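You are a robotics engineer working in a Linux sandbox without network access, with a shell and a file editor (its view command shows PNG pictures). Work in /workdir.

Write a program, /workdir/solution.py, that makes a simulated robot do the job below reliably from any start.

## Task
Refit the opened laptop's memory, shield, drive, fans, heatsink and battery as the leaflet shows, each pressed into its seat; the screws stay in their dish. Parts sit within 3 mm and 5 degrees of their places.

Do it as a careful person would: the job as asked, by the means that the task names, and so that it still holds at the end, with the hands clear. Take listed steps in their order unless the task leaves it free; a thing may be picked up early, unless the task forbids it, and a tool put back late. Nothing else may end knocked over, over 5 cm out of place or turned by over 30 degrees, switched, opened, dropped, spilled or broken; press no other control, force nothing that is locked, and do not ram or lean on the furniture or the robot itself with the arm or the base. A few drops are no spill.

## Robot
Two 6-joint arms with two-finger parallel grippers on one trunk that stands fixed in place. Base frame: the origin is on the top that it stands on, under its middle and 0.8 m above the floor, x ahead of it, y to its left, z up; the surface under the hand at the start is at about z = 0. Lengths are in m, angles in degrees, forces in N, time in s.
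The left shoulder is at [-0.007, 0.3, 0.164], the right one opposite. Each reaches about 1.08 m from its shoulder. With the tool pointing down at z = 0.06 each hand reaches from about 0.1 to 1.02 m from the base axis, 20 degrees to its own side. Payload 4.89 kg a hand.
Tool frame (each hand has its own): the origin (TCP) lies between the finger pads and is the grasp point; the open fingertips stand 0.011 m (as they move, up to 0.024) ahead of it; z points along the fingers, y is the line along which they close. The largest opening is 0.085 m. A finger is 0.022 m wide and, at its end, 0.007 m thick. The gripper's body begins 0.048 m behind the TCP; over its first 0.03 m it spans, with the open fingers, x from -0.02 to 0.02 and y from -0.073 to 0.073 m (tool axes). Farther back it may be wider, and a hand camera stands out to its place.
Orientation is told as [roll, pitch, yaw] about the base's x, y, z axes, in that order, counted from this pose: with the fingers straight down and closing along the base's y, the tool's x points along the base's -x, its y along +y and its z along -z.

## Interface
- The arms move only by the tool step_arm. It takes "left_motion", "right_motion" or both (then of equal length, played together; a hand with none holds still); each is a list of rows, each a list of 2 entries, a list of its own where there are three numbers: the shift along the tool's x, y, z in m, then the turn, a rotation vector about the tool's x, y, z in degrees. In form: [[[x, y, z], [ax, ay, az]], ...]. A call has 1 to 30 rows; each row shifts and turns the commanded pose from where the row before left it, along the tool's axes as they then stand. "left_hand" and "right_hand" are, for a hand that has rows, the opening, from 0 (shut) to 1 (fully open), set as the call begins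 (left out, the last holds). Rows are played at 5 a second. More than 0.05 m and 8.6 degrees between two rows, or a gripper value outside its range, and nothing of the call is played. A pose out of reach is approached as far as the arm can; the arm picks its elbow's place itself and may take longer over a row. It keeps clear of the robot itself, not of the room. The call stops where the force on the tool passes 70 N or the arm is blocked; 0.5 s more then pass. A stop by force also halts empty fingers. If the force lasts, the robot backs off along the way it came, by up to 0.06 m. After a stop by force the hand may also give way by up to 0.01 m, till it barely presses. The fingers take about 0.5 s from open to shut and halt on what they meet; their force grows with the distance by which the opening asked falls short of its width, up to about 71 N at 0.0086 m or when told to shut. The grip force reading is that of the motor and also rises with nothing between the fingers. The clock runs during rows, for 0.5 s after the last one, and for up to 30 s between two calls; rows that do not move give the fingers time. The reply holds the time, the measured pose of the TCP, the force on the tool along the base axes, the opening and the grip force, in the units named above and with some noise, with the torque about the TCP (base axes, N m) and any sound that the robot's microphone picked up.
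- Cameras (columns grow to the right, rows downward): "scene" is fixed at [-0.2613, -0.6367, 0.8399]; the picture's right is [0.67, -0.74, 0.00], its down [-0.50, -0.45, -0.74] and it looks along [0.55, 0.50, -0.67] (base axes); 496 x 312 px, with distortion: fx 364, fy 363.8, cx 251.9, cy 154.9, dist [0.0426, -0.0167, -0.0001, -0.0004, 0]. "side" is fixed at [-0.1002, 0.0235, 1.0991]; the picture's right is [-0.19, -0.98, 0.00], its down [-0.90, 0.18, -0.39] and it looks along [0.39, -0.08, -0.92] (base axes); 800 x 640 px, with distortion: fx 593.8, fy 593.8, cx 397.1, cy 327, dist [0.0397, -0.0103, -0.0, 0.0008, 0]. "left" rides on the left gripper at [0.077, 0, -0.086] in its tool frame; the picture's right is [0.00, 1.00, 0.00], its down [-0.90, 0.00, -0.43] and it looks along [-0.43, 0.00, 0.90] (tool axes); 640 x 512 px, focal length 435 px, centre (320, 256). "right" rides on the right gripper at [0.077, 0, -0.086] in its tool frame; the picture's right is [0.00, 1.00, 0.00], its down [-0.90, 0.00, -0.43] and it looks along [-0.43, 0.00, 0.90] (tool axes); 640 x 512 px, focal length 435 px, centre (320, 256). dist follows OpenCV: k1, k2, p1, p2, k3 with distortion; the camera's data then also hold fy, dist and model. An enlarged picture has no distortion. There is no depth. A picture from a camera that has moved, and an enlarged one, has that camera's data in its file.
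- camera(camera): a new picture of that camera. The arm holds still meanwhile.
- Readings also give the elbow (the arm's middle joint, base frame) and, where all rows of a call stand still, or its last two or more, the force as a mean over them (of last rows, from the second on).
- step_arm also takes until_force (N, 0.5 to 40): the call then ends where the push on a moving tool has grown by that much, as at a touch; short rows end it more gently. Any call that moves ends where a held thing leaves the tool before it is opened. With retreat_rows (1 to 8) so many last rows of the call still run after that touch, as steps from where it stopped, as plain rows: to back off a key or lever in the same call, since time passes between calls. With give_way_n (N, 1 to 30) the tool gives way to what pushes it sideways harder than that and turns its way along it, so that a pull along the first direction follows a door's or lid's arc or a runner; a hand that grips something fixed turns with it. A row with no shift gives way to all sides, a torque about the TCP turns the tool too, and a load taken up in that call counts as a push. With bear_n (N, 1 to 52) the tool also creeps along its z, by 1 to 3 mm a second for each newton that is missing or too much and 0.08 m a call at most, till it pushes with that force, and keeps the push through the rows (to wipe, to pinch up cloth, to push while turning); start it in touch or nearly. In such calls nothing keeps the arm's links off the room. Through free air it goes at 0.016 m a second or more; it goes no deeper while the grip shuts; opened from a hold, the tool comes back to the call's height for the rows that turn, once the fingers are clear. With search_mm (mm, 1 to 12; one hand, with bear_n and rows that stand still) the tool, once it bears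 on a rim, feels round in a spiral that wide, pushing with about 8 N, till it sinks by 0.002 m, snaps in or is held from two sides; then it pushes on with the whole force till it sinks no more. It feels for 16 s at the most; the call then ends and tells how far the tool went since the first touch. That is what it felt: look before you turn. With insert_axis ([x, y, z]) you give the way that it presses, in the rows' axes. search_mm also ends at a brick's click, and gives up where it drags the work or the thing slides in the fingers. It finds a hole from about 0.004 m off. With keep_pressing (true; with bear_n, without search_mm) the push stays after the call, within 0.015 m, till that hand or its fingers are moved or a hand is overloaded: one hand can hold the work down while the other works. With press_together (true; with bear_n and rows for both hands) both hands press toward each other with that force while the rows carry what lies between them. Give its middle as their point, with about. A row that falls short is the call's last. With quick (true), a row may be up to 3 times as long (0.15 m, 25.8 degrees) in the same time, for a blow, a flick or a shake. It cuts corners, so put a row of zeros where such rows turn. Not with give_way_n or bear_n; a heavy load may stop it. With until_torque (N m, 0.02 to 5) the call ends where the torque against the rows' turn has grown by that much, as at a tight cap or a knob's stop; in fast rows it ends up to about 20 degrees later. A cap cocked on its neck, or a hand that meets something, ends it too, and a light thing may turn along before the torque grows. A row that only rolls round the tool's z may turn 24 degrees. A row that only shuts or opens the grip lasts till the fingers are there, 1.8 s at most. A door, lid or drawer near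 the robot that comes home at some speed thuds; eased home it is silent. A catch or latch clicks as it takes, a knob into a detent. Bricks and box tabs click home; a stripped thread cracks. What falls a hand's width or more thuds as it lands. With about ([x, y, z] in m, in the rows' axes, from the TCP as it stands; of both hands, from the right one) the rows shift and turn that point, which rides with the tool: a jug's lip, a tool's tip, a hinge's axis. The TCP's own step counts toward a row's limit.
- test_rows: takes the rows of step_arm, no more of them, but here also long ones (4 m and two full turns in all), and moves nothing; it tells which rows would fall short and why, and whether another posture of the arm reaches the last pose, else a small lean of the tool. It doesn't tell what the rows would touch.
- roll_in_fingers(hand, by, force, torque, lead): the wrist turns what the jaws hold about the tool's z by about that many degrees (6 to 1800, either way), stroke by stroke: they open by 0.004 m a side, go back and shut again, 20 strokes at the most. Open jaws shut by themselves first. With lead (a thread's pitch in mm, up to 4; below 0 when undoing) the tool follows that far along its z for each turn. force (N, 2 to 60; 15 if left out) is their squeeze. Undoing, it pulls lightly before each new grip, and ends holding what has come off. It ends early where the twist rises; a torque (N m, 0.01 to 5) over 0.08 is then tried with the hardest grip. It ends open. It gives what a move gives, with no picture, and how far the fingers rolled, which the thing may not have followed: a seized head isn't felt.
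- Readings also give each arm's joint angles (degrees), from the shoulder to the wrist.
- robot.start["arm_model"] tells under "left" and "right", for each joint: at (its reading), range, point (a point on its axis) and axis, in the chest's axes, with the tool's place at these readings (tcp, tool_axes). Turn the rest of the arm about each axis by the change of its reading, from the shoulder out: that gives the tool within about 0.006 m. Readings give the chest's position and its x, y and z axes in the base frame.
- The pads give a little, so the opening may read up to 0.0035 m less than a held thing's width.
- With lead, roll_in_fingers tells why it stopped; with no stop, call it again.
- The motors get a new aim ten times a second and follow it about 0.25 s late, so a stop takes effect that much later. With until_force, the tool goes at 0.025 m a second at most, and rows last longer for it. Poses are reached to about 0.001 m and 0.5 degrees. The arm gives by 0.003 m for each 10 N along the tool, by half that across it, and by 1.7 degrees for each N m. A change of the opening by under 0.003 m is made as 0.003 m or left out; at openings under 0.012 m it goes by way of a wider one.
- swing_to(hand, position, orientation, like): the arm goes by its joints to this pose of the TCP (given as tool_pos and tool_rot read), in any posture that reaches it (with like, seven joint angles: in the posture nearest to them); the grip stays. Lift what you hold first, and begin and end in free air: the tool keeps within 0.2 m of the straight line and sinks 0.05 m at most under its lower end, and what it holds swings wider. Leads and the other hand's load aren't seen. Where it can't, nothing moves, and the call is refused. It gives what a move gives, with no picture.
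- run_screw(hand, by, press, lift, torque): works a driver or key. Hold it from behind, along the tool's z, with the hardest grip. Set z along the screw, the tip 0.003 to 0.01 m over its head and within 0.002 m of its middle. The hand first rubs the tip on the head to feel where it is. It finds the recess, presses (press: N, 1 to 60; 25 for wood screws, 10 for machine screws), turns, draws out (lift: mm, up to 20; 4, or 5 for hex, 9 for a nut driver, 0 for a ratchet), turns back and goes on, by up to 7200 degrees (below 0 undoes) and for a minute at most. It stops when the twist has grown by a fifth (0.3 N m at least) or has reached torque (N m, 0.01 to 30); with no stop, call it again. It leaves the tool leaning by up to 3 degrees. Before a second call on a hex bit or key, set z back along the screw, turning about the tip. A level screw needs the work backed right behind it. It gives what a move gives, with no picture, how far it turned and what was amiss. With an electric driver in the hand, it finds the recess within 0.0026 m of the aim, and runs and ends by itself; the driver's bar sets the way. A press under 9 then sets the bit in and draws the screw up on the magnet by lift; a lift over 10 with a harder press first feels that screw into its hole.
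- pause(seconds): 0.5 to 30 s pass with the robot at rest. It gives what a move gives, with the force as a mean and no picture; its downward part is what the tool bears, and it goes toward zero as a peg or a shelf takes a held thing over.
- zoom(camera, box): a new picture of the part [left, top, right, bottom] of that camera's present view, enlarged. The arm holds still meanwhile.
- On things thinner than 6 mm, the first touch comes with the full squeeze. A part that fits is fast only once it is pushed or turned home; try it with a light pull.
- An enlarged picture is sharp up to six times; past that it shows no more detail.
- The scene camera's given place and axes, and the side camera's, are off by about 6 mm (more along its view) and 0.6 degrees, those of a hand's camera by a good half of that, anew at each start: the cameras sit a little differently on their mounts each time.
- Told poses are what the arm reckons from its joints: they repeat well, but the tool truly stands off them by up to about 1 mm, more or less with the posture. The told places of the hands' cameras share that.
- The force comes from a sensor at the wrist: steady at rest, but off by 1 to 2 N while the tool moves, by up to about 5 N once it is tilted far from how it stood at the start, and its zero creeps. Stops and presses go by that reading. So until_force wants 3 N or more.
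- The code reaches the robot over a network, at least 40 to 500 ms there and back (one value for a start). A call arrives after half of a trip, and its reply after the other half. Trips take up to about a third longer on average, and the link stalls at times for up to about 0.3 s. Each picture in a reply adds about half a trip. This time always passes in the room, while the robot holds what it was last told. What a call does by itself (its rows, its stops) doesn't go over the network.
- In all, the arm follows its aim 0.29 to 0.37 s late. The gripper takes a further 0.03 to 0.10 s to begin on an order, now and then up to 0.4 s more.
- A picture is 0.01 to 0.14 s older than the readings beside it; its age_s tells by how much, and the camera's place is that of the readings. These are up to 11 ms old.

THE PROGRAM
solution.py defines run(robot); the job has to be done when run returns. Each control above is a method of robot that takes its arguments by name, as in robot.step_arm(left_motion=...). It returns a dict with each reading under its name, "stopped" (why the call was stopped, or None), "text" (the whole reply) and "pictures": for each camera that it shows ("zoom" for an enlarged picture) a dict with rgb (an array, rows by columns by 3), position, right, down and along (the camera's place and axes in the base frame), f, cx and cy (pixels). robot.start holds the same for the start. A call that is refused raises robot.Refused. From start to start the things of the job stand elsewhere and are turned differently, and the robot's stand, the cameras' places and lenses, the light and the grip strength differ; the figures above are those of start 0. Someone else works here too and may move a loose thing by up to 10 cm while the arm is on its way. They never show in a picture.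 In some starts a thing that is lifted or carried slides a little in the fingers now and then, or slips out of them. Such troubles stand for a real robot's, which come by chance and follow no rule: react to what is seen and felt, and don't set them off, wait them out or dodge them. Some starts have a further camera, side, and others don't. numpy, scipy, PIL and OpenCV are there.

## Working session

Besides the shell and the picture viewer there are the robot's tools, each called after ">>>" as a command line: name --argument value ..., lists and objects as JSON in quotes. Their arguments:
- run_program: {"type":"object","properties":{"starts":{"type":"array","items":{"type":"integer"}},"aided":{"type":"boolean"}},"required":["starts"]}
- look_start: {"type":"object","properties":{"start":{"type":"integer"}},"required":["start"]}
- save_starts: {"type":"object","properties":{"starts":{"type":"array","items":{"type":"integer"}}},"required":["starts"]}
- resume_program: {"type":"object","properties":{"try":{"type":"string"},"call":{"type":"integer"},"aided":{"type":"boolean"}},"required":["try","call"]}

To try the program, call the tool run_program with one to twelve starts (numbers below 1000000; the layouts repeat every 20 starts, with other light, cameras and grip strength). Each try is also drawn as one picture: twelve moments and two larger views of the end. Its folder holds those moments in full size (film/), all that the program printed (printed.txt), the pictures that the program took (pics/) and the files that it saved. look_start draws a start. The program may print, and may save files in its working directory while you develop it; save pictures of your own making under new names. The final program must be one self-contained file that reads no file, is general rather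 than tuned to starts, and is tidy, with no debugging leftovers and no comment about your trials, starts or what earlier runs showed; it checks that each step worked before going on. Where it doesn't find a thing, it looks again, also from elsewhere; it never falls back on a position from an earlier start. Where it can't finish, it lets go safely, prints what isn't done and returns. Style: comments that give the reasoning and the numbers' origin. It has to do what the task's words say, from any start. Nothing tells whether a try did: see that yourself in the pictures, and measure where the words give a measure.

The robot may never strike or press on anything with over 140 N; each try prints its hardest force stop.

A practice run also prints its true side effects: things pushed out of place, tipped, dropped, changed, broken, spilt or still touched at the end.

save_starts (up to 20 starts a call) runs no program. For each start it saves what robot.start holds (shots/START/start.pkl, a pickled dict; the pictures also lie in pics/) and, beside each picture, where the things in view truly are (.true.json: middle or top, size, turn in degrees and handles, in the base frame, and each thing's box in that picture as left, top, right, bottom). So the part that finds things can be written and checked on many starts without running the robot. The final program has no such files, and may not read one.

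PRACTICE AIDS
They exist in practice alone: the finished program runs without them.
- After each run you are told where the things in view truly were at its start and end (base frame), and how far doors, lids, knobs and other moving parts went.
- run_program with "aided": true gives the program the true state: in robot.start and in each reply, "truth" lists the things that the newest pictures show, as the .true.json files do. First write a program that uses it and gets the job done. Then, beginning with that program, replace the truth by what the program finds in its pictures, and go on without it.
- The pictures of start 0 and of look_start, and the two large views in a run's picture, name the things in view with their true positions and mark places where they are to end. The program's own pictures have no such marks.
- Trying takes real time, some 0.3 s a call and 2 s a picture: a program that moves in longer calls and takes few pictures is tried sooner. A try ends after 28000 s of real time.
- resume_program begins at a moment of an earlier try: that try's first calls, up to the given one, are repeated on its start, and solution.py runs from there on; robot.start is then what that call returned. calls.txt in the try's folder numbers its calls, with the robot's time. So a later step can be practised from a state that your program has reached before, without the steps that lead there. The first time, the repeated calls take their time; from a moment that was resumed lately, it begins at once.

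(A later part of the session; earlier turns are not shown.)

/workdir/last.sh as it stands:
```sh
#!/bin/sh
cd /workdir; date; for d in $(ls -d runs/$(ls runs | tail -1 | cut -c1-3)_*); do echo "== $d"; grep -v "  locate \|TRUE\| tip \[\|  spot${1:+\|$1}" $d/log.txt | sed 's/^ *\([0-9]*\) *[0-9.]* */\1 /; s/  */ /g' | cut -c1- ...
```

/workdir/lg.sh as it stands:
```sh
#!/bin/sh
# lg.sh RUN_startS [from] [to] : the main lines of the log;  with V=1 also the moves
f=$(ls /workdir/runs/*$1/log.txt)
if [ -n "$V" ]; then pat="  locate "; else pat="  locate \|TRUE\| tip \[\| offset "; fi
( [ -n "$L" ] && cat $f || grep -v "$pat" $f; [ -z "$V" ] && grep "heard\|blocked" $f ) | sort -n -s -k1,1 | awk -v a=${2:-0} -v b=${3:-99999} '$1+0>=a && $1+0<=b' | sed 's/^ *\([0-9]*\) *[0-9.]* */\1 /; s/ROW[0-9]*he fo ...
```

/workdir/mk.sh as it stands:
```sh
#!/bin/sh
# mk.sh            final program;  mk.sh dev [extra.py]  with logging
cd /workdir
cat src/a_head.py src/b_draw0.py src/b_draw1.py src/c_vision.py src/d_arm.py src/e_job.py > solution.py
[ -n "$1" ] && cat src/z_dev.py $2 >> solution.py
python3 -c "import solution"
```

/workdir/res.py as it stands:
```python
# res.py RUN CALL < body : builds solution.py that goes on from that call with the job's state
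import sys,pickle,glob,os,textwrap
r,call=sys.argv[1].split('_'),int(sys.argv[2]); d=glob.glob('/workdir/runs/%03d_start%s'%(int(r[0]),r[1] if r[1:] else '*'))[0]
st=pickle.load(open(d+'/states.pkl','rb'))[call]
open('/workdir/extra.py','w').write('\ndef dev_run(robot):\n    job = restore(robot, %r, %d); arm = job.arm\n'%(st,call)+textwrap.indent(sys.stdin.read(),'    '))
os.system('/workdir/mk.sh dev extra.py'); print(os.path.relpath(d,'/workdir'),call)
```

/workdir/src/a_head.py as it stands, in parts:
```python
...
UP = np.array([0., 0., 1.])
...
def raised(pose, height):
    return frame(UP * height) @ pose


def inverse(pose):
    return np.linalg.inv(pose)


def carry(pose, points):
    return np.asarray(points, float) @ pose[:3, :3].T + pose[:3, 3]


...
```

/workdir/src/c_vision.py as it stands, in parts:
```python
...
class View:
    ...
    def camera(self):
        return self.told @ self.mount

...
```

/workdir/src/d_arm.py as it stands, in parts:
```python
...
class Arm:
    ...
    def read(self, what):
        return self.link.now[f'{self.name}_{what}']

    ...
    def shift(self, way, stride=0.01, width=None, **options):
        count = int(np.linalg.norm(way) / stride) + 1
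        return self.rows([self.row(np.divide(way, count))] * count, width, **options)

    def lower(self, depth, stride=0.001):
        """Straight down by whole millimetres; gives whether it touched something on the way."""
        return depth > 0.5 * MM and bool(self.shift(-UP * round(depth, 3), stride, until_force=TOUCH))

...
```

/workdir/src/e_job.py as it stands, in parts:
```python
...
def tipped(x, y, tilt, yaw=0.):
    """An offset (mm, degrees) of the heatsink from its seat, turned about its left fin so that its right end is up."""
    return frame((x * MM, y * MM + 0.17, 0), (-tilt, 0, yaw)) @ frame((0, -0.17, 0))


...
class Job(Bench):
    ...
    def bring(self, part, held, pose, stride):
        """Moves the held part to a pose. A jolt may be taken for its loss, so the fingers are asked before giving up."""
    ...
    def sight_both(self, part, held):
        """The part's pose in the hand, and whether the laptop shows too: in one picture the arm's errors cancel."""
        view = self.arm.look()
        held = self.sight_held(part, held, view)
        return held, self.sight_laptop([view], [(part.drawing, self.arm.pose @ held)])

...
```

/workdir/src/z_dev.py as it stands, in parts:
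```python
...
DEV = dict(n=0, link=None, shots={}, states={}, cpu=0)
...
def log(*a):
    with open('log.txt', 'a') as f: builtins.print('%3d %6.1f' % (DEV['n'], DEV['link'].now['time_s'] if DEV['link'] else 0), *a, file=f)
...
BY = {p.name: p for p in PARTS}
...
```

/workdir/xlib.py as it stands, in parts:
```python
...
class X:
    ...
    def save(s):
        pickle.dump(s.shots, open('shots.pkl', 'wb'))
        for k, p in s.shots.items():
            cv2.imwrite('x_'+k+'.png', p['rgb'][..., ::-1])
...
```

```bash
cd /workdir; for s in 0 1 3 7 9 12 14 18; do echo "== $s"; grep "CYCLE\|!!!!\|FAST" runs/092_start$s/log.txt | sed 's/^ *\([0-9]*\) *[0-9.]* */\1 /; s/CYCLE //; s/loose/L/; s/ left / /' | cut -c1-230; done
```

```text
== 0
197 y0 1.2 ox 2.5 y 0.57 yaw -0.58 tilt 1.4 pre (-1.71 0.54 4.04 | -1.56 0.05 -0.54) post (0.00 -0.17 1.83 | 0.52 -0.16 -0.10) F [0.1, 0.3, -1.6] [-0.14, 0.06, 0.02] / L 1
235 y0 0.4 ox 2.5 y 0.46 yaw -0.40 tilt 1.4 pre (-1.27 0.53 4.00 | -1.29 -0.38 -0.41) post (-0.13 -0.36 1.79 | 0.52 -0.17 -0.41) F [-0.2, 0.3, -1.8] [-0.15, 0.01, 0.03] psp/s L 1
270 y0 0.4 ox 0.0 y 0.90 yaw -0.09 tilt 0.6 pre (-0.08 1.19 1.71 | -1.12 -0.02 -0.06) post (0.29 0.92 4.92 | 0.02 -1.35 -0.36) F [-0.9, 1.1, 0.9] [-0.09, -0.22, 0.02] pp/ssp L 2
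344 y0 0.4 ox 2.5 y 0.10 yaw -0.57 tilt 1.4 pre (-1.15 -0.17 4.28 | -1.44 -0.05 -0.78) post (-0.38 -0.57 4.48 | 0.18 -1.30 -0.95) F [-0.1, 0.1, -1.7] [-0.12, 0.04, 0.03] p/s L 1
386 y0 1.2 ox 0.0 y 0.16 yaw -0.59 tilt 0.6 pre (-3.10 1.09 2.07 | -1.32 0.31 0.35) post (-2.73 0.67 3.59 | -0.59 -0.26 0.23) F [-3.6, -1.0, 0.3] [-0.17, -0.01, 0.69] /p L 2
424 y0 0.4 ox 0.0 y 0.27 yaw -0.25 tilt 0.6 pre (-0.80 0.65 1.83 | -1.06 -0.18 -0.32) post (-0.13 0.08 2.85 | -0.64 -0.88 -0.44) F [0.7, 0.4, 0.9] [-0.04, -0.06, 0.02] / L 2
517 !!!! the hand fell short
521 !!!! the hand fell short
== 1
209 y0 0.4 ox 0.0 y 1.12 yaw -0.56 tilt 0.6 pre (-1.78 1.08 1.88 | -1.52 0.11 -0.34) post (-1.62 0.04 3.62 | -0.20 -0.82 -0.53) F [1.2, -0.7, 3.8] [-0.11, -0.06, 0.01] / L 1
251 y0 0.4 ox 0.0 y 0.74 yaw -0.13 tilt 1.4 pre (-0.54 0.72 4.26 | -1.72 0.18 0.27) post (-0.06 -0.35 4.72 | -0.02 0.01 0.12) F [-2.8, -4.3, 1.0] [0.13, -0.05, 0.23] p/s L 1
288 y0 1.2 ox 2.5 y 1.32 yaw -0.31 tilt 1.4 pre (-0.95 1.54 4.13 | -1.35 0.04 -0.12) post (-0.75 1.08 3.74 | -0.52 0.19 -0.33) F [0.2, -1.4, 1.0] [0.08, 0.1, -0.02] p/s L 1
349 y0 1.2 ox 2.5 y 0.38 yaw -0.17 tilt 0.6 pre (-0.16 0.46 2.04 | -1.05 0.33 -0.13) post (0.41 0.02 1.08 | 0.20 0.61 -0.24) F [-0.8, -0.2, 3.4] [0.07, -0.17, 0.04] /p L 2
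404 y0 0.4 ox 2.5 y 0.68 yaw -0.60 tilt 0.6 pre (-1.39 0.74 1.77 | -0.91 -0.10 -0.77) post (-1.02 0.30 3.87 | -0.05 -1.33 -1.02) F [1.6, -3.0, 4.0] [-0.08, 0.0, -0.11] p/sp L 2
437 y0 1.2 ox 0.0 y 0.89 yaw -0.20 tilt 0.6 pre (-2.48 0.84 1.86 | -1.44 0.28 0.66) post (-1.84 0.46 3.76 | -0.42 -0.22 0.38) F [-4.7, -3.8, 3.4] [-0.08, -0.1, 0.56] /s L 1
478 y0 0.4 ox 2.5 y 0.63 yaw -0.48 tilt 1.4 pre (-1.71 0.54 4.14 | -1.29 -0.04 -0.25) post (-1.49 0.18 3.85 | -0.52 0.51 -0.47) F [-0.6, 0.3, 1.6] [-0.11, -0.15, 0.07] p/ L 2
554 y0 1.2 ox 0.0 y 1.10 yaw -0.32 tilt 0.6 pre (-1.13 1.38 1.90 | -1.62 0.44 -0.06) post (-0.74 1.00 3.92 | -0.51 0.44 -0.29) F [-1.2, 1.1, 4.8] [-0.08, -0.05, 0.21] / L 1
== 3
177 y0 1.2 ox 0.0 y 0.06 yaw -0.07 tilt 1.4 pre (0.93 0.71 4.14 | -1.01 -0.29 -0.27) post (0.89 0.31 3.21 | -0.81 -0.09 -0.26) F [-0.2, 0.9, 0.0] [0.04, -0.02, 0.31] / L 1
221 y0 0.4 ox 2.5 y 0.20 yaw -0.57 tilt 1.4 pre (-2.19 0.06 4.33 | -1.50 0.32 -0.59) post (-2.07 0.34 4.12 | -0.57 0.10 -0.57) F [-0.3, -0.1, -0.7] [-0.07, -0.1, 0.04] p/sps L 1
261 y0 1.2 ox 2.5 y 0.57 yaw -0.49 tilt 1.4 pre (-1.63 1.29 4.22 | -1.24 -0.07 -0.31) post (-1.42 0.88 4.01 | -0.51 0.25 -0.43) F [-0.4, 0.1, -0.7] [-0.1, -0.04, 0.01] / L 1
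295 y0 0.4 ox 0.0 y 0.41 yaw -0.35 tilt 1.4 pre (-0.69 0.64 4.06 | -1.36 0.06 -0.45) post (-0.55 0.27 3.26 | -0.86 -0.11 -0.49) F [-1.1, 1.3, -1.0] [-0.08, -0.04, 0.18] / L 1
337 y0 1.2 ox 2.5 y 0.79 yaw -0.50 tilt 0.6 pre (-1.62 0.50 1.78 | -1.42 0.20 -0.41) post (-1.20 0.10 3.17 | -0.79 -0.03 -0.54) F [-0.6, 2.0, 1.9] [-0.05, -0.12, 0.05] p/sps L 1
392 !!!! the hand fell short
399 !!!! the hand fell short
403 !!!! the hand fell short
== 7
217 y0 1.2 ox 0.0 y -0.08 yaw -0.49 tilt 0.6 pre (-2.77 0.57 1.91 | -1.30 0.25 0.37) post (-2.59 0.12 3.84 | -0.35 -0.43 0.26) F [0.9, 2.8, -0.8] [-0.02, -0.09, 0.36] /p L 2
255 y0 0.4 ox 0.0 y 1.03 yaw -0.55 tilt 0.6 pre (-1.33 0.97 1.86 | -1.31 0.17 -0.62) post (-1.04 0.69 3.24 | -0.77 0.04 -0.77) F [-0.5, -0.2, 1.2] [0.06, -0.11, -0.02] / L 2
306 y0 1.2 ox 0.0 y 0.52 yaw -0.39 tilt 1.4 pre (-0.59 0.60 4.23 | -1.31 0.09 -0.38) post (-0.66 0.35 3.21 | -0.81 -0.21 -0.47) F [-0.6, -0.5, -0.6] [-0.1, -0.15, 0.03] p/spsp L 3
384 y0 1.2 ox 2.5 y 0.81 yaw -0.01 tilt 1.4 pre (-0.36 1.05 4.14 | -1.46 0.26 0.17) post (-0.25 0.71 3.99 | -0.56 0.20 0.05) F [-0.9, 0.1, -0.9] [-0.11, -0.18, 0.01] p/sps L 2
456 y0 0.4 ox 2.5 y 0.71 yaw -0.55 tilt 0.6 pre (-1.45 0.79 1.93 | -1.35 0.25 -0.46) post (-1.18 0.33 3.06 | -0.62 -0.06 -0.58) F [0.8, 5.1, 0.3] [-0.15, -0.12, 0.24] / L 2
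503 y0 1.2 ox 0.0 y 0.72 yaw -0.12 tilt 1.4 pre (0.42 0.96 4.11 | -1.16 0.06 -0.42) post (0.17 -0.11 1.03 | 0.18 -0.14 -0.29) F [-1.1, 0.4, -0.8] [-0.05, -0.13, 0.5] p/sp L 3
607 !!!! the hand fell short
611 !!!! the hand fell short
== 9
207 y0 1.2 ox 2.5 y 0.95 yaw -0.12 tilt 1.4 pre (-0.08 1.15 4.08 | -1.29 0.10 -0.08) post (-0.05 0.69 3.46 | -0.70 -0.21 -0.14) F [0.6, -0.9, -0.6] [0.0, 0.05, -0.07] / L 1
251 y0 1.2 ox 2.5 y 0.22 yaw -0.26 tilt 0.6 pre (-0.33 0.60 1.84 | -0.97 -0.18 -0.23) post (0.33 -0.09 2.97 | 0.94 -0.94 -0.39) F [0.2, -1.0, 2.6] [0.15, 0.03, 0.0] p/s L 1
289 y0 0.4 ox 0.0 y 1.40 yaw -0.55 tilt 1.4 pre (-2.77 1.86 4.26 | -1.47 -0.19 -0.32) post (-2.04 0.21 3.90 | -0.17 -1.28 -0.44) F [-0.1, -0.2, -1.1] [-0.08, 0.03, 0.02] p/ L 2
326 y0 0.4 ox 2.5 y 0.28 yaw -0.02 tilt 0.6 pre (-0.29 0.57 1.84 | -1.11 0.08 0.34) post (-0.13 -0.53 3.82 | -0.19 -1.01 0.19) F [-1.6, -2.8, 0.8] [-0.18, 0.01, 0.25] p/sps L 2
380 y0 0.4 ox 0.0 y 1.02 yaw -0.01 tilt 1.4 pre (0.62 1.54 3.96 | -1.31 -0.08 -0.43) post (1.19 1.00 5.55 | -0.97 -4.63 -0.60) F [0.6, -0.3, -1.4] [-0.07, 0.12, 0.01] p/s L 1
418 y0 0.4 ox 2.5 y 1.37 yaw -0.05 tilt 0.6 pre (-0.23 0.46 1.64 | -1.00 -0.07 0.11) post (-0.08 -0.91 3.44 | -0.40 -0.84 -0.06) F [-1.0, -6.0, 3.6] [-0.04, 0.16, 0.05] /p L 2
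477 y0 1.2 ox 2.5 y 1.10 yaw -0.29 tilt 0.6 pre (-0.48 1.57 2.04 | -1.30 0.02 -0.38) post (-1.23 0.14 4.20 | -0.11 -1.54 -0.77) F [1.6, 0.4, 3.5] [-0.07, -0.06, 0.06] p/s L 1
516 y0 0.4 ox 0.0 y 1.14 yaw -0.02 tilt 0.6 pre (-0.71 0.74 1.59 | -1.25 0.18 0.26) post (-0.12 0.16 4.53 | 0.07 -1.55 0.09) F [-1.2, -3.8, 0.2] [-0.11, 0.07, 0.02] p/s L 1
523 FAST False
== 12
36 !!!! brown fan: the brown fan is not between the fingers
189 y0 1.2 ox 0.0 y 1.31 yaw -0.15 tilt 0.6 pre (0.67 0.76 2.17 | -1.36 0.28 -0.15) post (0.86 0.14 3.08 | -0.48 0.95 -0.36) F [-3.9, -2.6, 4.9] [-0.16, -0.17, 0.57] /p L 2
242 y0 1.2 ox 2.5 y 0.71 yaw -0.30 tilt 1.4 pre (-0.75 0.39 4.51 | -1.27 0.44 -0.39) post (-0.51 -0.54 3.99 | 0.07 -1.00 -0.43) F [-0.7, 0.0, -0.7] [-0.07, -0.05, 0.01] p/s L 1
292 y0 0.4 ox 2.5 y 0.49 yaw -0.33 tilt 1.4 pre (-0.50 0.52 3.69 | -1.10 -0.01 -0.48) post (0.12 -0.06 0.94 | 0.36 0.20 -0.34) F [-0.7, 1.2, -0.6] [-0.2, -0.05, 0.05] p/spsp L 2
390 y0 0.4 ox 0.0 y 1.34 yaw -0.36 tilt 0.6 pre (-1.97 0.72 1.91 | -0.92 -0.13 0.01) post (-1.25 0.07 4.14 | 0.10 -1.40 -0.24) F [-0.2, -4.9, 3.3] [-0.05, -0.22, -0.7] pp/spspspspspssps L 1
436 y0 1.2 ox 2.5 y 0.59 yaw -0.30 tilt 1.4 pre (-0.93 0.99 4.12 | -1.29 0.00 -0.45) post (-0.78 0.00 3.86 | 0.10 -1.21 -0.65) F [-1.4, 0.2, -0.1] [-0.1, -0.17, 0.04] p/s L 1
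476 y0 0.4 ox 2.5 y 1.31 yaw -0.10 tilt 1.4 pre (-0.98 2.40 4.09 | -1.27 0.00 0.45) post (0.16 1.53 5.94 | -0.10 -2.73 0.37) F [-1.0, -0.6, -0.1] [0.07, -0.14, 0.01] p/s L 1
525 y0 1.2 ox 2.5 y 0.80 yaw -0.00 tilt 1.4 pre (-0.10 1.44 4.30 | -1.26 0.20 0.01) post (0.52 0.91 5.33 | -0.75 -4.39 -0.18) F [-1.0, 0.3, 0.0] [-0.15, -0.11, 0.03] / L 1
560 y0 0.4 ox 0.0 y -0.18 yaw -0.44 tilt 0.6 pre (-0.60 -0.59 1.69 | -0.52 -0.21 -0.66) post (0.31 -1.16 3.09 | 1.15 -0.76 -0.72) F [-1.0, 0.8, 3.5] [-0.1, -0.01, 0.0] / L 1
== 14
38 !!!! brown fan: the brown fan is not between the fingers
53 !!!! brown fan: the fingers find no room beside the brown fan
68 !!!! brown fan: the fingers find no room beside the brown fan
80 !!!! brown fan: the fingers find no room beside the brown fan
92 !!!! brown fan: the fingers find no room beside the brown fan
106 !!!! brown fan: the fingers find no room beside the brown fan
118 !!!! brown fan: the fingers find no room beside the brown fan
278 y0 1.2 ox 0.0 y 1.16 yaw -0.31 tilt 0.6 pre (-2.56 0.94 1.89 | -1.43 0.16 0.60) post (-2.13 0.44 3.83 | -0.56 -0.11 0.41) F [-4.1, -5.8, 4.5] [-0.17, 0.1, 0.5] / L 1
323 y0 1.2 ox 0.0 y 0.83 yaw -0.51 tilt 0.6 pre (-1.13 0.70 1.66 | -1.32 -0.04 -0.53) post (-0.08 -0.20 1.03 | 0.14 0.13 -0.39) F [-0.4, -2.1, 2.2] [-0.1, 0.03, 0.03] /p L 2
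376 y0 0.4 ox 2.5 y 0.48 yaw -0.41 tilt 0.6 pre (-2.16 0.89 1.63 | -1.12 -0.10 0.27) post (0.04 -0.59 1.90 | 0.54 -0.22 -0.43) F [-5.7, -2.3, 5.8] [-0.18, 0.08, 0.55] p/sp L 2
438 y0 0.4 ox 0.0 y -0.12 yaw -0.10 tilt 1.4 pre (-0.27 0.23 4.25 | -1.40 0.23 -0.14) post (-0.04 -0.56 1.92 | 0.57 -0.29 -0.13) F [-0.1, -1.4, -0.5] [-0.02, 0.13, 0.03] p/ L 3
505 y0 1.2 ox 2.5 y 1.18 yaw -0.51 tilt 1.4 pre (-1.27 1.45 4.31 | -1.29 0.05 -0.35) post (-0.97 1.02 3.07 | -0.70 0.06 -0.51) F [0.0, 0.0, -0.8] [-0.1, 0.08, 0.0] p/ L 3
572 y0 1.2 ox 2.5 y 1.27 yaw -0.16 tilt 1.4 pre (-0.45 1.52 3.84 | -1.34 -0.05 -0.09) post (0.07 1.02 3.17 | -0.75 0.17 -0.15) F [0.5, 0.2, 0.1] [0.05, 0.05, -0.04] p/sp L 2
606 !!!! the heatsink does not show in the hand as it was taken
655 y0 1.2 ox 0.0 y 0.66 yaw -0.13 tilt 0.6 pre (-0.22 0.56 1.98 | -1.25 -0.13 -0.06) post (0.14 0.16 3.01 | -0.70 -0.92 -0.26) F [-0.1, 0.0, 2.3] [0.0, -0.01, -0.01] / L 1
663 FAST False
== 18
197 y0 0.4 ox 2.5 y 1.25 yaw -0.41 tilt 1.4 pre (-0.89 1.45 4.29 | -1.38 0.07 -0.49) post (-0.02 1.25 3.28 | -0.86 0.31 -0.49) F [0.2, -0.2, 1.4] [-0.09, 0.02, 0.01] /psps L 1
232 y0 0.4 ox 2.5 y 0.93 yaw -0.08 tilt 0.6 pre (0.71 0.32 1.89 | -0.88 0.44 -0.44) post (0.38 -0.37 3.08 | 1.00 1.17 -0.34) F [-0.6, -3.9, 1.1] [-0.1, 0.05, -0.04] ps/ps L 1
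245 !!!! the heatsink is not between the fingers
294 y0 0.4 ox 0.0 y 0.96 yaw -0.52 tilt 0.6 pre (-1.00 0.99 1.93 | -1.21 -0.05 -0.57) post (0.02 0.20 2.92 | -0.67 -0.35 -0.47) F [0.8, -0.4, 2.0] [-0.01, 0.02, 0.0] /ps L 1
371 y0 1.2 ox 2.5 y 0.71 yaw -0.22 tilt 0.6 pre (-1.19 1.25 2.06 | -1.55 0.29 0.16) post (-0.61 0.69 3.92 | -0.53 -0.05 0.12) F [3.0, 1.2, 3.5] [-0.37, 0.09, -0.91] p/spspspspspspsp L 2
392 !!!! the right hand fell short
396 !!!! the right hand fell short
400 !!!! the right hand fell short
404 !!!! the right hand fell short
```

```bash
cd /workdir && V=1 ./lg.sh 092_start9 160 252 | cut -c1-200; V=1 ./lg.sh 092_start3 337 405 | cut -c1-200
```

```text
161 offset heatsink (-2.71 0.76 38.98 | -0.14 0.02 1.44) held (86.71 -42.74 -20.12 | -0.53 0.44 -89.26) True
163 left dn tip [ 212.98 -385.3 36.34] [0.5, 1.9, 89.1] F [-0.2, -0.6, -1.6] w 0.0156 30.8 
164 offset heatsink (-5.33 1.53 23.94 | -2.34 0.20 -0.22) held (86.54 -42.73 -20.14 | -0.49 0.39 -89.27) True
165 left dn tip [ 212.88 -385.7 29.64] [0.5, 1.9, 89.1] F [0.3, -0.5, -0.7] w 0.0156 30.8 
170 offset heatsink (-6.32 1.46 16.36 | -2.49 0.42 -0.29) held (86.50 -43.15 -20.05 | -0.46 0.69 -89.36) True
175 offset heatsink (-4.21 0.87 15.79 | -2.88 -0.26 -1.00) held (86.24 -45.80 -20.15 | -0.35 0.48 -90.56) True
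178 left dn tip [ 211.71 -387.52 28.75] [0.0, 2.4, 90.7] F [-0.1, -0.2, -1.4] w 0.0156 31.1 
182 offset heatsink (-6.60 1.75 16.26 | -2.29 -0.30 0.14) held (86.45 -45.58 -20.32 | -0.46 0.10 -90.52) True
185 left dn tip [ 212. -387. 29.76] [0.5, 2.6, 90.7] F [-0.5, -0.6, -1.2] w 0.0156 31.1 
188 offset heatsink (-6.74 1.15 16.09 | -2.51 -0.10 0.18) held (86.24 -45.55 -20.39 | -0.65 0.13 -90.49) True
191 left dn tip [ 211.36 -385.63 29.65] [0.6, 2.2, 90.7] F [0.1, -0.5, -1.3] w 0.0156 31.1 
193 offset heatsink (-5.88 1.14 16.64 | -2.43 -0.19 0.18) held (86.06 -45.98 -20.51 | -0.74 -0.08 -90.49) True
194 left dn tip [ 211.82 -386.95 20.75] [0.7, 2.0, 90.8] F [0.7, 2.2, -0.2] w 0.0156 30.7 
198 offset heatsink (0.11 0.86 6.62 | -2.32 0.30 -0.41) held (86.48 -45.21 -20.48 | -0.52 0.11 -90.35) True
200 offset heatsink (-0.08 1.15 4.08 | -1.29 0.10 -0.08) held (86.23 -45.57 -20.24 | -0.23 -0.02 -90.55) True
201 left {'left_hand': 0.219} tip [ 217.49 -386.65 15.92] [0.5, 1.3, 90.5] F [0.4, -0.7, 0.3] w 0.0189 0.0 
207 INSPECT heatsink left (-0.05 0.69 3.46 | -0.70 -0.21 -0.14)
207 TRUE heatsink [0.262, -0.299, 0.015] -90.0 1 [0.009, 0.021]
207 CYCLE y0 1.2 ox 2.5 y 0.95 yaw -0.12 tilt 1.4 pre (-0.08 1.15 4.08 | -1.29 0.10 -0.08) post (-0.05 0.69 3.46 | -0.70 -0.21 -0.14) F [0.6, -0.9, -0.6] [0.0, 0.05, -0.0
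207 >> pick heatsink grip 0 at (-37.95 -0.71 17.56 | -0.70 -0.21 0.16)
211 left dn tip [ 217.7 -386.25 22.11] [0.0, 0.6, 90.1] F [-0.1, -0.5, -0.1] w 0.0237 0.0 
214 left dn tip [ 217.68 -385.94 13.71] [-0.2, 0.1, 90.6] F [0.5, -0.2, 0.2] w 0.0237 0.0 
215 left {'left_hand': 0.118} tip [ 217.54 -385.88 13.53] [-0.1, 0.2, 90.6] F [0.5, 0.0, 0.3] w 0.0156 30.7 
218 left {} tip [ 211.06 -385.04 53.26] [-0.1, 2.7, 90.7] F [1.9, 0.1, -1.8] w 0.0159 31.1 ['heard: pop']
219 >> place heatsink
222 offset heatsink (-0.06 0.37 40.65 | -0.23 -0.17 0.04) held (85.79 -46.11 -19.98 | -1.54 1.13 -90.85) True
224 left dn tip [ 210.73 -386.77 34.04] [0.4, 0.4, 91.1] F [-0.3, -0.4, -0.8] w 0.0159 30.9 
225 left {} tip [ 210.69 -386.74 34.04] [0.5, 0.8, 91.0] F [-0.3, -0.7, 0.3] w 0.0159 30.9 ['heard: snap']
226 offset heatsink (-6.42 1.84 23.43 | -2.42 -0.12 0.12) held (86.00 -45.94 -20.03 | -1.64 1.10 -90.66) True
227 left dn tip [ 210.95 -387.13 27.54] [0.6, 1.0, 91.2] F [1.2, -0.2, 0.1] w 0.0159 31.0 
232 offset heatsink (-7.40 1.74 16.79 | -2.49 -0.27 0.79) held (85.90 -45.26 -19.98 | -1.59 1.14 -90.40) True
237 offset heatsink (-6.40 1.13 16.64 | -1.90 0.20 0.14) held (85.94 -45.57 -19.92 | -1.27 1.04 -90.44) True
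238 left dn tip [ 210.89 -387.01 18.33] [0.5, 0.5, 90.8] F [0.1, -0.4, 0.0] w 0.0156 30.7 
242 offset heatsink (-0.08 0.71 7.24 | -1.65 -0.64 -0.26) held (85.92 -45.59 -20.14 | -1.41 0.32 -90.34) True
244 offset heatsink (-0.33 0.60 1.84 | -0.97 -0.18 -0.23) held (85.91 -45.43 -20.99 | -1.74 0.43 -90.34) True
245 left {'left_hand': 0.222} tip [ 215.88 -387.22 12.22] [1.0, -0.2, 90.3] F [0.3, -0.5, 3.2] w 0.0192 0.1 
251 INSPECT heatsink left (0.33 -0.09 2.97 | 0.94 -0.94 -0.39)
251 TRUE heatsink [0.261, -0.301, 0.015] -90.0 1 [0.008, 0.021]
251 CYCLE y0 1.2 ox 2.5 y 0.22 yaw -0.26 tilt 0.6 pre (-0.33 0.60 1.84 | -0.97 -0.18 -0.23) post (0.33 -0.09 2.97 | 0.94 -0.94 -0.39) F [0.2, -1.0, 2.6] [0.15, 0.03, 0.0]
251 >> pick heatsink grip 0 at (-37.57 -1.49 17.07 | 0.94 -0.93 -0.09)
337 INSPECT heatsink left (-1.20 0.10 3.17 | -0.79 -0.03 -0.54)
337 TRUE heatsink [0.256, -0.309, 0.015] -89.0 1 [0.009, 0.021]
337 CYCLE y0 1.2 ox 2.5 y 0.79 yaw -0.50 tilt 0.6 pre (-1.62 0.50 1.78 | -1.42 0.20 -0.41) post (-1.20 0.10 3.17 | -0.79 -0.03 -0.54) F [-0.6, 2.0, 1.9] [-0.05, -0.12, 0.
337 >> pick heatsink grip 0 at (-39.10 -1.30 17.27 | -0.79 -0.03 -0.24)
341 left dn tip [ 212.87 -396.84 22.08] [0.1, 0.8, 91.7] F [-0.4, -0.3, 0.0] w 0.0231 0.1 
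346 left dn tip [ 212.98 -396.06 13.48] [-0.2, -0.1, 91.7] F [-0.3, 0.0, -0.1] w 0.0231 0.1 
347 left {'left_hand': 0.118} tip [ 212.94 -396.06 13.43] [-0.1, -0.1, 91.7] F [-0.3, 0.2, 0.1] w 0.0155 33.7 
348 left {} tip [ 208.07 -394.47 24.25] [0.1, 2.3, 90.9] F [2.2, -1.2, -1.0] w 0.0158 34.6 ['heard: pop']
351 >> place heatsink
354 offset heatsink (1.43 4.60 38.83 | -0.04 0.07 -0.21) held (88.39 -45.81 -20.16 | -1.61 2.02 -91.20) True
355 left {} tip [ 208.54 -400.03 44.74] [-0.6, -0.6, 92.6] F [3.2, 4.2, -0.4] w 0.0158 34.8 ['heard: snap']
356 left dn tip [ 208.25 -401.62 35.03] [-0.6, -0.4, 92.7] F [1.3, 2.0, -0.3] w 0.0158 34.7 
359 offset heatsink (-2.47 1.87 24.24 | -2.14 -0.35 -1.18) held (86.27 -46.50 -20.19 | -1.53 1.85 -91.54) True
365 offset heatsink (-2.71 2.70 23.90 | -2.42 0.14 -0.96) held (86.22 -46.88 -20.21 | -1.45 1.79 -91.83) True
367 left dn tip [ 205.81 -404.58 29.45] [-0.5, 0.0, 94.6] F [2.3, 0.1, -1.7] w 0.0165 35.4 ['touch']
368 offset heatsink (-2.75 2.15 20.06 | -1.80 -0.91 -0.91) held (85.91 -46.61 -20.49 | -1.74 1.38 -91.84) True
370 left dn tip [ 203.89 -406.18 28.05] [0.3, 0.4, 95.9] F [4.2, 1.4, -0.5] w 0.0165 36.4 
373 left {} tip [ 203.57 -406.3 27.55] [0.4, 0.9, 95.5] F [3.5, -0.5, -1.3] w 0.0165 35.4 ['heard: pop']
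374 offset heatsink (-3.10 1.94 16.07 | -2.46 0.32 -0.78) held (85.50 -47.24 -20.40 | -1.27 1.44 -92.03) True
377 left dn tip [ 201.92 -408.28 29.35] [-0.2, 0.7, 97.8] F [3.1, -0.6, -0.9] w 0.0168 37.7 
378 left {} tip [ 201.79 -408.09 27.65] [-0.3, 1.2, 96.7] F [3.0, -5.6, 0.1] w 0.0165 35.6 ['heard: snap']
381 left {} tip [ 201.46 -408.09 28.04] [0.2, 0.9, 96.2] F [2.6, -2.5, -1.7] w 0.0158 34.5 ['heard: pop']
382 offset heatsink (-3.01 2.18 16.88 | -2.44 0.09 -0.69) held (85.88 -46.19 -20.44 | -1.30 1.40 -91.46) True
385 left dn tip [ 200.79 -408.34 28.54] [0.1, 0.8, 95.9] F [1.8, -2.9, -1.8] w 0.0158 34.9 
386 left {} tip [ 201.11 -408. 27.13] [-0.2, 0.5, 96.2] F [4.3, -1.7, -1.4] w 0.0158 34.9 ['heard: snap']
390 offset heatsink (-2.98 2.10 16.67 | -2.13 -0.26 -0.78) held (85.77 -46.30 -20.45 | -1.36 1.51 -91.60) True
392 !!!! the left hand fell short
395 left dn tip [ 201.04 -407.91 25.63] [-0.3, 0.3, 96.3] F [3.4, -2.8, -0.8] w 0.0158 35.1 
396 left {'left_hand': 0.221} tip [ 201.08 -407.77 25.22] [-0.4, 0.2, 96.4] F [0.1, -0.4, 0.0] w 0.0191 0.0 
399 !!!! the left hand fell short
400 left {'left_hand': 0.26} tip [ 200.8 -408.42 27.13] [0.3, 0.5, 97.4] F [-0.2, -0.3, -0.2] w 0.0221 0.2 
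403 !!!! the left hand fell short
404 left {'left_hand': 0.295} tip [ 200.9 -408.42 29.79] [0.3, 0.5, 97.4] F [0.0, -0.2, -0.2] w 0.0251 0.0 
```

```bash
cd /workdir && cat > zs.txt <<'EOF'
from PIL import Image
H = BY['heatsink']; job.grip = H.grips[0]
def shots(tag, ends=(0.16, -0.16), cams=('scene', 'side')):
    for cam in cams:
        p = DEV.setdefault(cam, None) or robot.camera(camera=cam)['pictures'][cam]; DEV[cam] = p
        for e in ends:
            R = np.stack([p['right'], p['down'], p['along']]); q = R @ (carry(job.laptop, (-0.03, e, 0.02)) - p['position'])
            u, v = p['cx'] + p['f'] * q[0] / q[2], p['cy'] + p['f'] * q[1] / q[2]; r = p['f'] * 0.075 / q[2]
            z = robot.zoom(camera=cam, box=[int(u - r), int(v - r * .75), int(u + r), int(v + r * .75)])['pictures']['zoom']['rgb']
            Image.fromarray(z).save('z_%s_%s_%s.png' % (tag, cam, 'LR'[e < 0]))
    log(tag, job.link.sounds, arm.read('contact_force'), arm.read('torque'))
EOF
(cat zs.txt; cat <<'EOF'
held = inverse(arm.pose) @ raised(job.laptop @ H.seat @ tipped(-6, 1.2, 2.5), 0.009)
held = job.sight_both(H, held)[0]
shots('a', (0.16,))
arm.lower(0.009); shots('b', (0.16,))
job.bring(H, held, job.laptop @ H.seat @ tipped(0, 0.4, 2.5), 0.002); held = job.sight_both(H, held)[0]; shots('c', (0.16,))
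job.bring(H, held, job.laptop @ H.seat @ tipped(-6, 0.4, 2.5), 0.002); held = job.sight_both(H, held)[0]; shots('d', (0.16,))
arm.shift(UP * 0.015, 0.002); shots('e', (0.16,))
arm.shift(UP * 0.015, 0.002); shots('f', (0.16,))
EOF
) | python3 res.py 92_9 193; cat > zm.py <<'EOF'
import glob,cv2,sys,numpy as np
fs=sorted(glob.glob('/workdir/runs/%03d_start*/z_*%s*.png'%(int(sys.argv[1]),sys.argv[3] if sys.argv[3:] else ''))); n=int(sys.argv[2]); w=1680//n if n>2 else 700
ims=[cv2.putText(np.uint8(255*(cv2.resize(cv2.imread(f),(w,w*3//4),interpolation=cv2.INTER_AREA)/255)**0.7),f.split('z_')[-1][:-4],(5,20),0,0.7,(0,255,255),2) for f in fs]
ims+=[ims[0]*0]*(-len(ims)%n)
cv2.imwrite('/workdir/v/a.png',np.vstack([np.hstack(ims[i:i+n]) for i in range(0,len(ims),n)]))
EOF
```

```text
runs/092_start9 193
```

>>> resume_program --try "runs/092_start9" --call 193 --aided true

```text
start 9: the program ran to its end; ended at 371 s after 22 calls; force stops 0; side effects: heatsink is still touched; picture: runs/093_start9/film.png
truly, at the start (base frame, m): memory module middle [0.235, 0.12, 0.016], turned -90.0 degrees; memory shield middle [0.17, 0.12, 0.013], turned -90.0 degrees; teal ssd middle [0.203, 0.025, 0.016], turned 0.0 degrees; brown cooling fan middle [0.191, 0.317, 0.018], turned -90.0 degrees; black cooling fan middle [0.195, 0.227, 0.018], turned -90.0 degrees; heatsink middle [0.342, 0.181, 0.016], turned -90.0 degrees; laptop battery middle [0.474, -0.43, 0.005], turned -90.0 degrees; bit magnetiser middle [0.435, -0.021, 0.01], turned -90.0 degrees; laptop leaflet middle [0.581, -0.048, 0.133], turned -92.0 degrees; red screwdriver middle [0.33, -0.062, 0.007], turned 98.0 degrees; touchpad ribbon cable middle [0.338, -0.276, 0.009], turned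 to -0.0 degrees (shut 0.0, open 50.0); touchpad connector latch middle [0.314, -0.276, 0.012], turned to -0.0 degrees (shut 0.0, open 90.0); audio board ribbon cable middle [0.325, -0.217, 0.01], turned to -0.0 degrees (shut 0.0, open 50.0); audio board connector latch middle [0.314, -0.218, 0.012], turned to -0.0 degrees (shut 0.0, open 90.0); keyboard ribbon cable middle [0.338, -0.314, 0.009], turned to -0.0 degrees (shut 0.0, open 50.0); keyboard connector latch middle [0.314, -0.314, 0.012], turned to -0.0 degrees (shut 0.0, open 90.0)
truly, at the end (base frame, m): memory module middle [0.235, 0.12, 0.016], turned -90.0 degrees; memory shield middle [0.17, 0.12, 0.013], turned -90.0 degrees; teal ssd middle [0.203, 0.025, 0.016], turned 0.0 degrees; brown cooling fan middle [0.27, -0.184, 0.011], turned -92.0 degrees; black cooling fan middle [0.274, -0.409, 0.011], turned -90.0 degrees; heatsink middle [0.257, -0.3, 0.038], turned -90.0 degrees; laptop battery middle [0.474, -0.43, 0.005], turned -90.0 degrees; right fan wheel middle [0.282, -0.416, 0.011], turned to -0.2 degrees (shut 0.0, open 360.0); blue precision screwdriver middle [0.152, -0.287, 0.011], turned 1.0 degrees; usb board connector latch middle [0.314, -0.381, 0.012], turned to -0.0 degrees (shut 0.0, open 90.0); sensor connector latch middle [0.314, -0.352, 0.012], turned to -0.0 degrees (shut 0.0, open 90.0); opened laptop middle [0.297, -0.302, 0.012], turned -90.0 degrees; backlight connector latch middle [0.315, -0.341, 0.012], turned to -0.0 degrees (shut 0.0, open 90.0); usb board ribbon cable middle [0.33, -0.382, 0.009], turned to 0.0 degrees (shut 0.0, open 50.0); sensor ribbon cable middle [0.326, -0.352, 0.01], turned to -0.0 degrees (shut 0.0, open 50.0); backlight ribbon cable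 middle [0.326, -0.341, 0.01], turned to -0.0 degrees (shut 0.0, open 50.0)
truly, parts that move: touchpad ribbon cable turns from 0 (shut) to 50 (open) degrees: -0 at the start, -0 to -0 on the way, 0 at the end; touchpad connector latch turns from 0 (shut) to 90 (open) degrees: -0 at the start, -0 to -0 on the way, -0 at the end; audio board ribbon cable turns from 0 (shut) to 50 (open) degrees: -0 at the start, -0 to -0 on the way, -0 at the end; audio board connector latch turns from 0 (shut) to 90 (open) degrees: -0 at the start, -0 to -0 on the way, -0 at the end; keyboard ribbon cable turns from 0 (shut) to 50 (open) degrees: -0 at the start, -0 to -0 on the way, -0 at the end; keyboard connector latch turns from 0 (shut) to 90 (open) degrees: -0 at the start, -0 to -0 on the way, -0 at the end; backlight connector latch turns from 0 (shut) to 90 (open) degrees: -0 at the start, -0 to -0 on the way, -0 at the end; backlight ribbon cable turns from 0 (shut) to 50 (open) degrees: -0 at the start, -0 to -0 on the way, -0 at the end
real 52 s; 0 troubles; ssp 2 seated
```

```bash
cd /workdir; grep -v "  locate" runs/093_start9/log.txt | cut -c1-200; python3 zm.py 93 4
```

```text
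194  352.4  offset heatsink (-5.77 1.10 16.44 | -2.50 -0.08 0.13) held (86.62 -45.30 -20.71 | -0.73 0.07 -90.51) True
194  352.4 a ['snap', 'snap'] [0.3, -0.5, -1.7] [-0.03, 0.07, 0.02]
195  357.3     left {'until_force': 3.5} tip [ 211.52 -386.79   21.25] [0.7, 2.1, 90.8] F [0.2, -0.4, 0.0] w 0.0156 31.2 
195  357.3 b ['snap', 'snap'] [0.2, -0.4, 0.0] [0.31, 0.0, 0.02]
197  359.8  offset heatsink (-1.09 0.37 6.59 | -2.76 0.37 0.87) held (86.73 -44.79 -20.63 | -0.42 0.29 -89.99) True
197  359.8 c ['snap', 'snap'] [-0.7, 0.7, -1.2] [0.06, 0.05, 0.31]
199  363.3  offset heatsink (-4.26 0.99 6.54 | -2.47 0.09 -0.76) held (86.62 -45.26 -20.57 | -0.20 0.52 -90.18) True
199  363.3 d ['snap', 'snap'] [1.3, 3.1, -1.1] [0.23, 0.01, 0.16]
200  367.3     left {} tip [ 211.87 -386.27   35.25] [0.3, 2.3, 89.6] F [0.7, 3.5, -1.7] w 0.0159 31.0 ['heard: pop']
200  367.3 e ['snap', 'snap', 'pop'] [0.7, 3.5, -1.7] [0.05, -0.03, 0.13]
201  370.3 f ['snap', 'snap', 'pop'] [2.3, 4.9, -2.6] [0.02, 0.15, 0.15]
```

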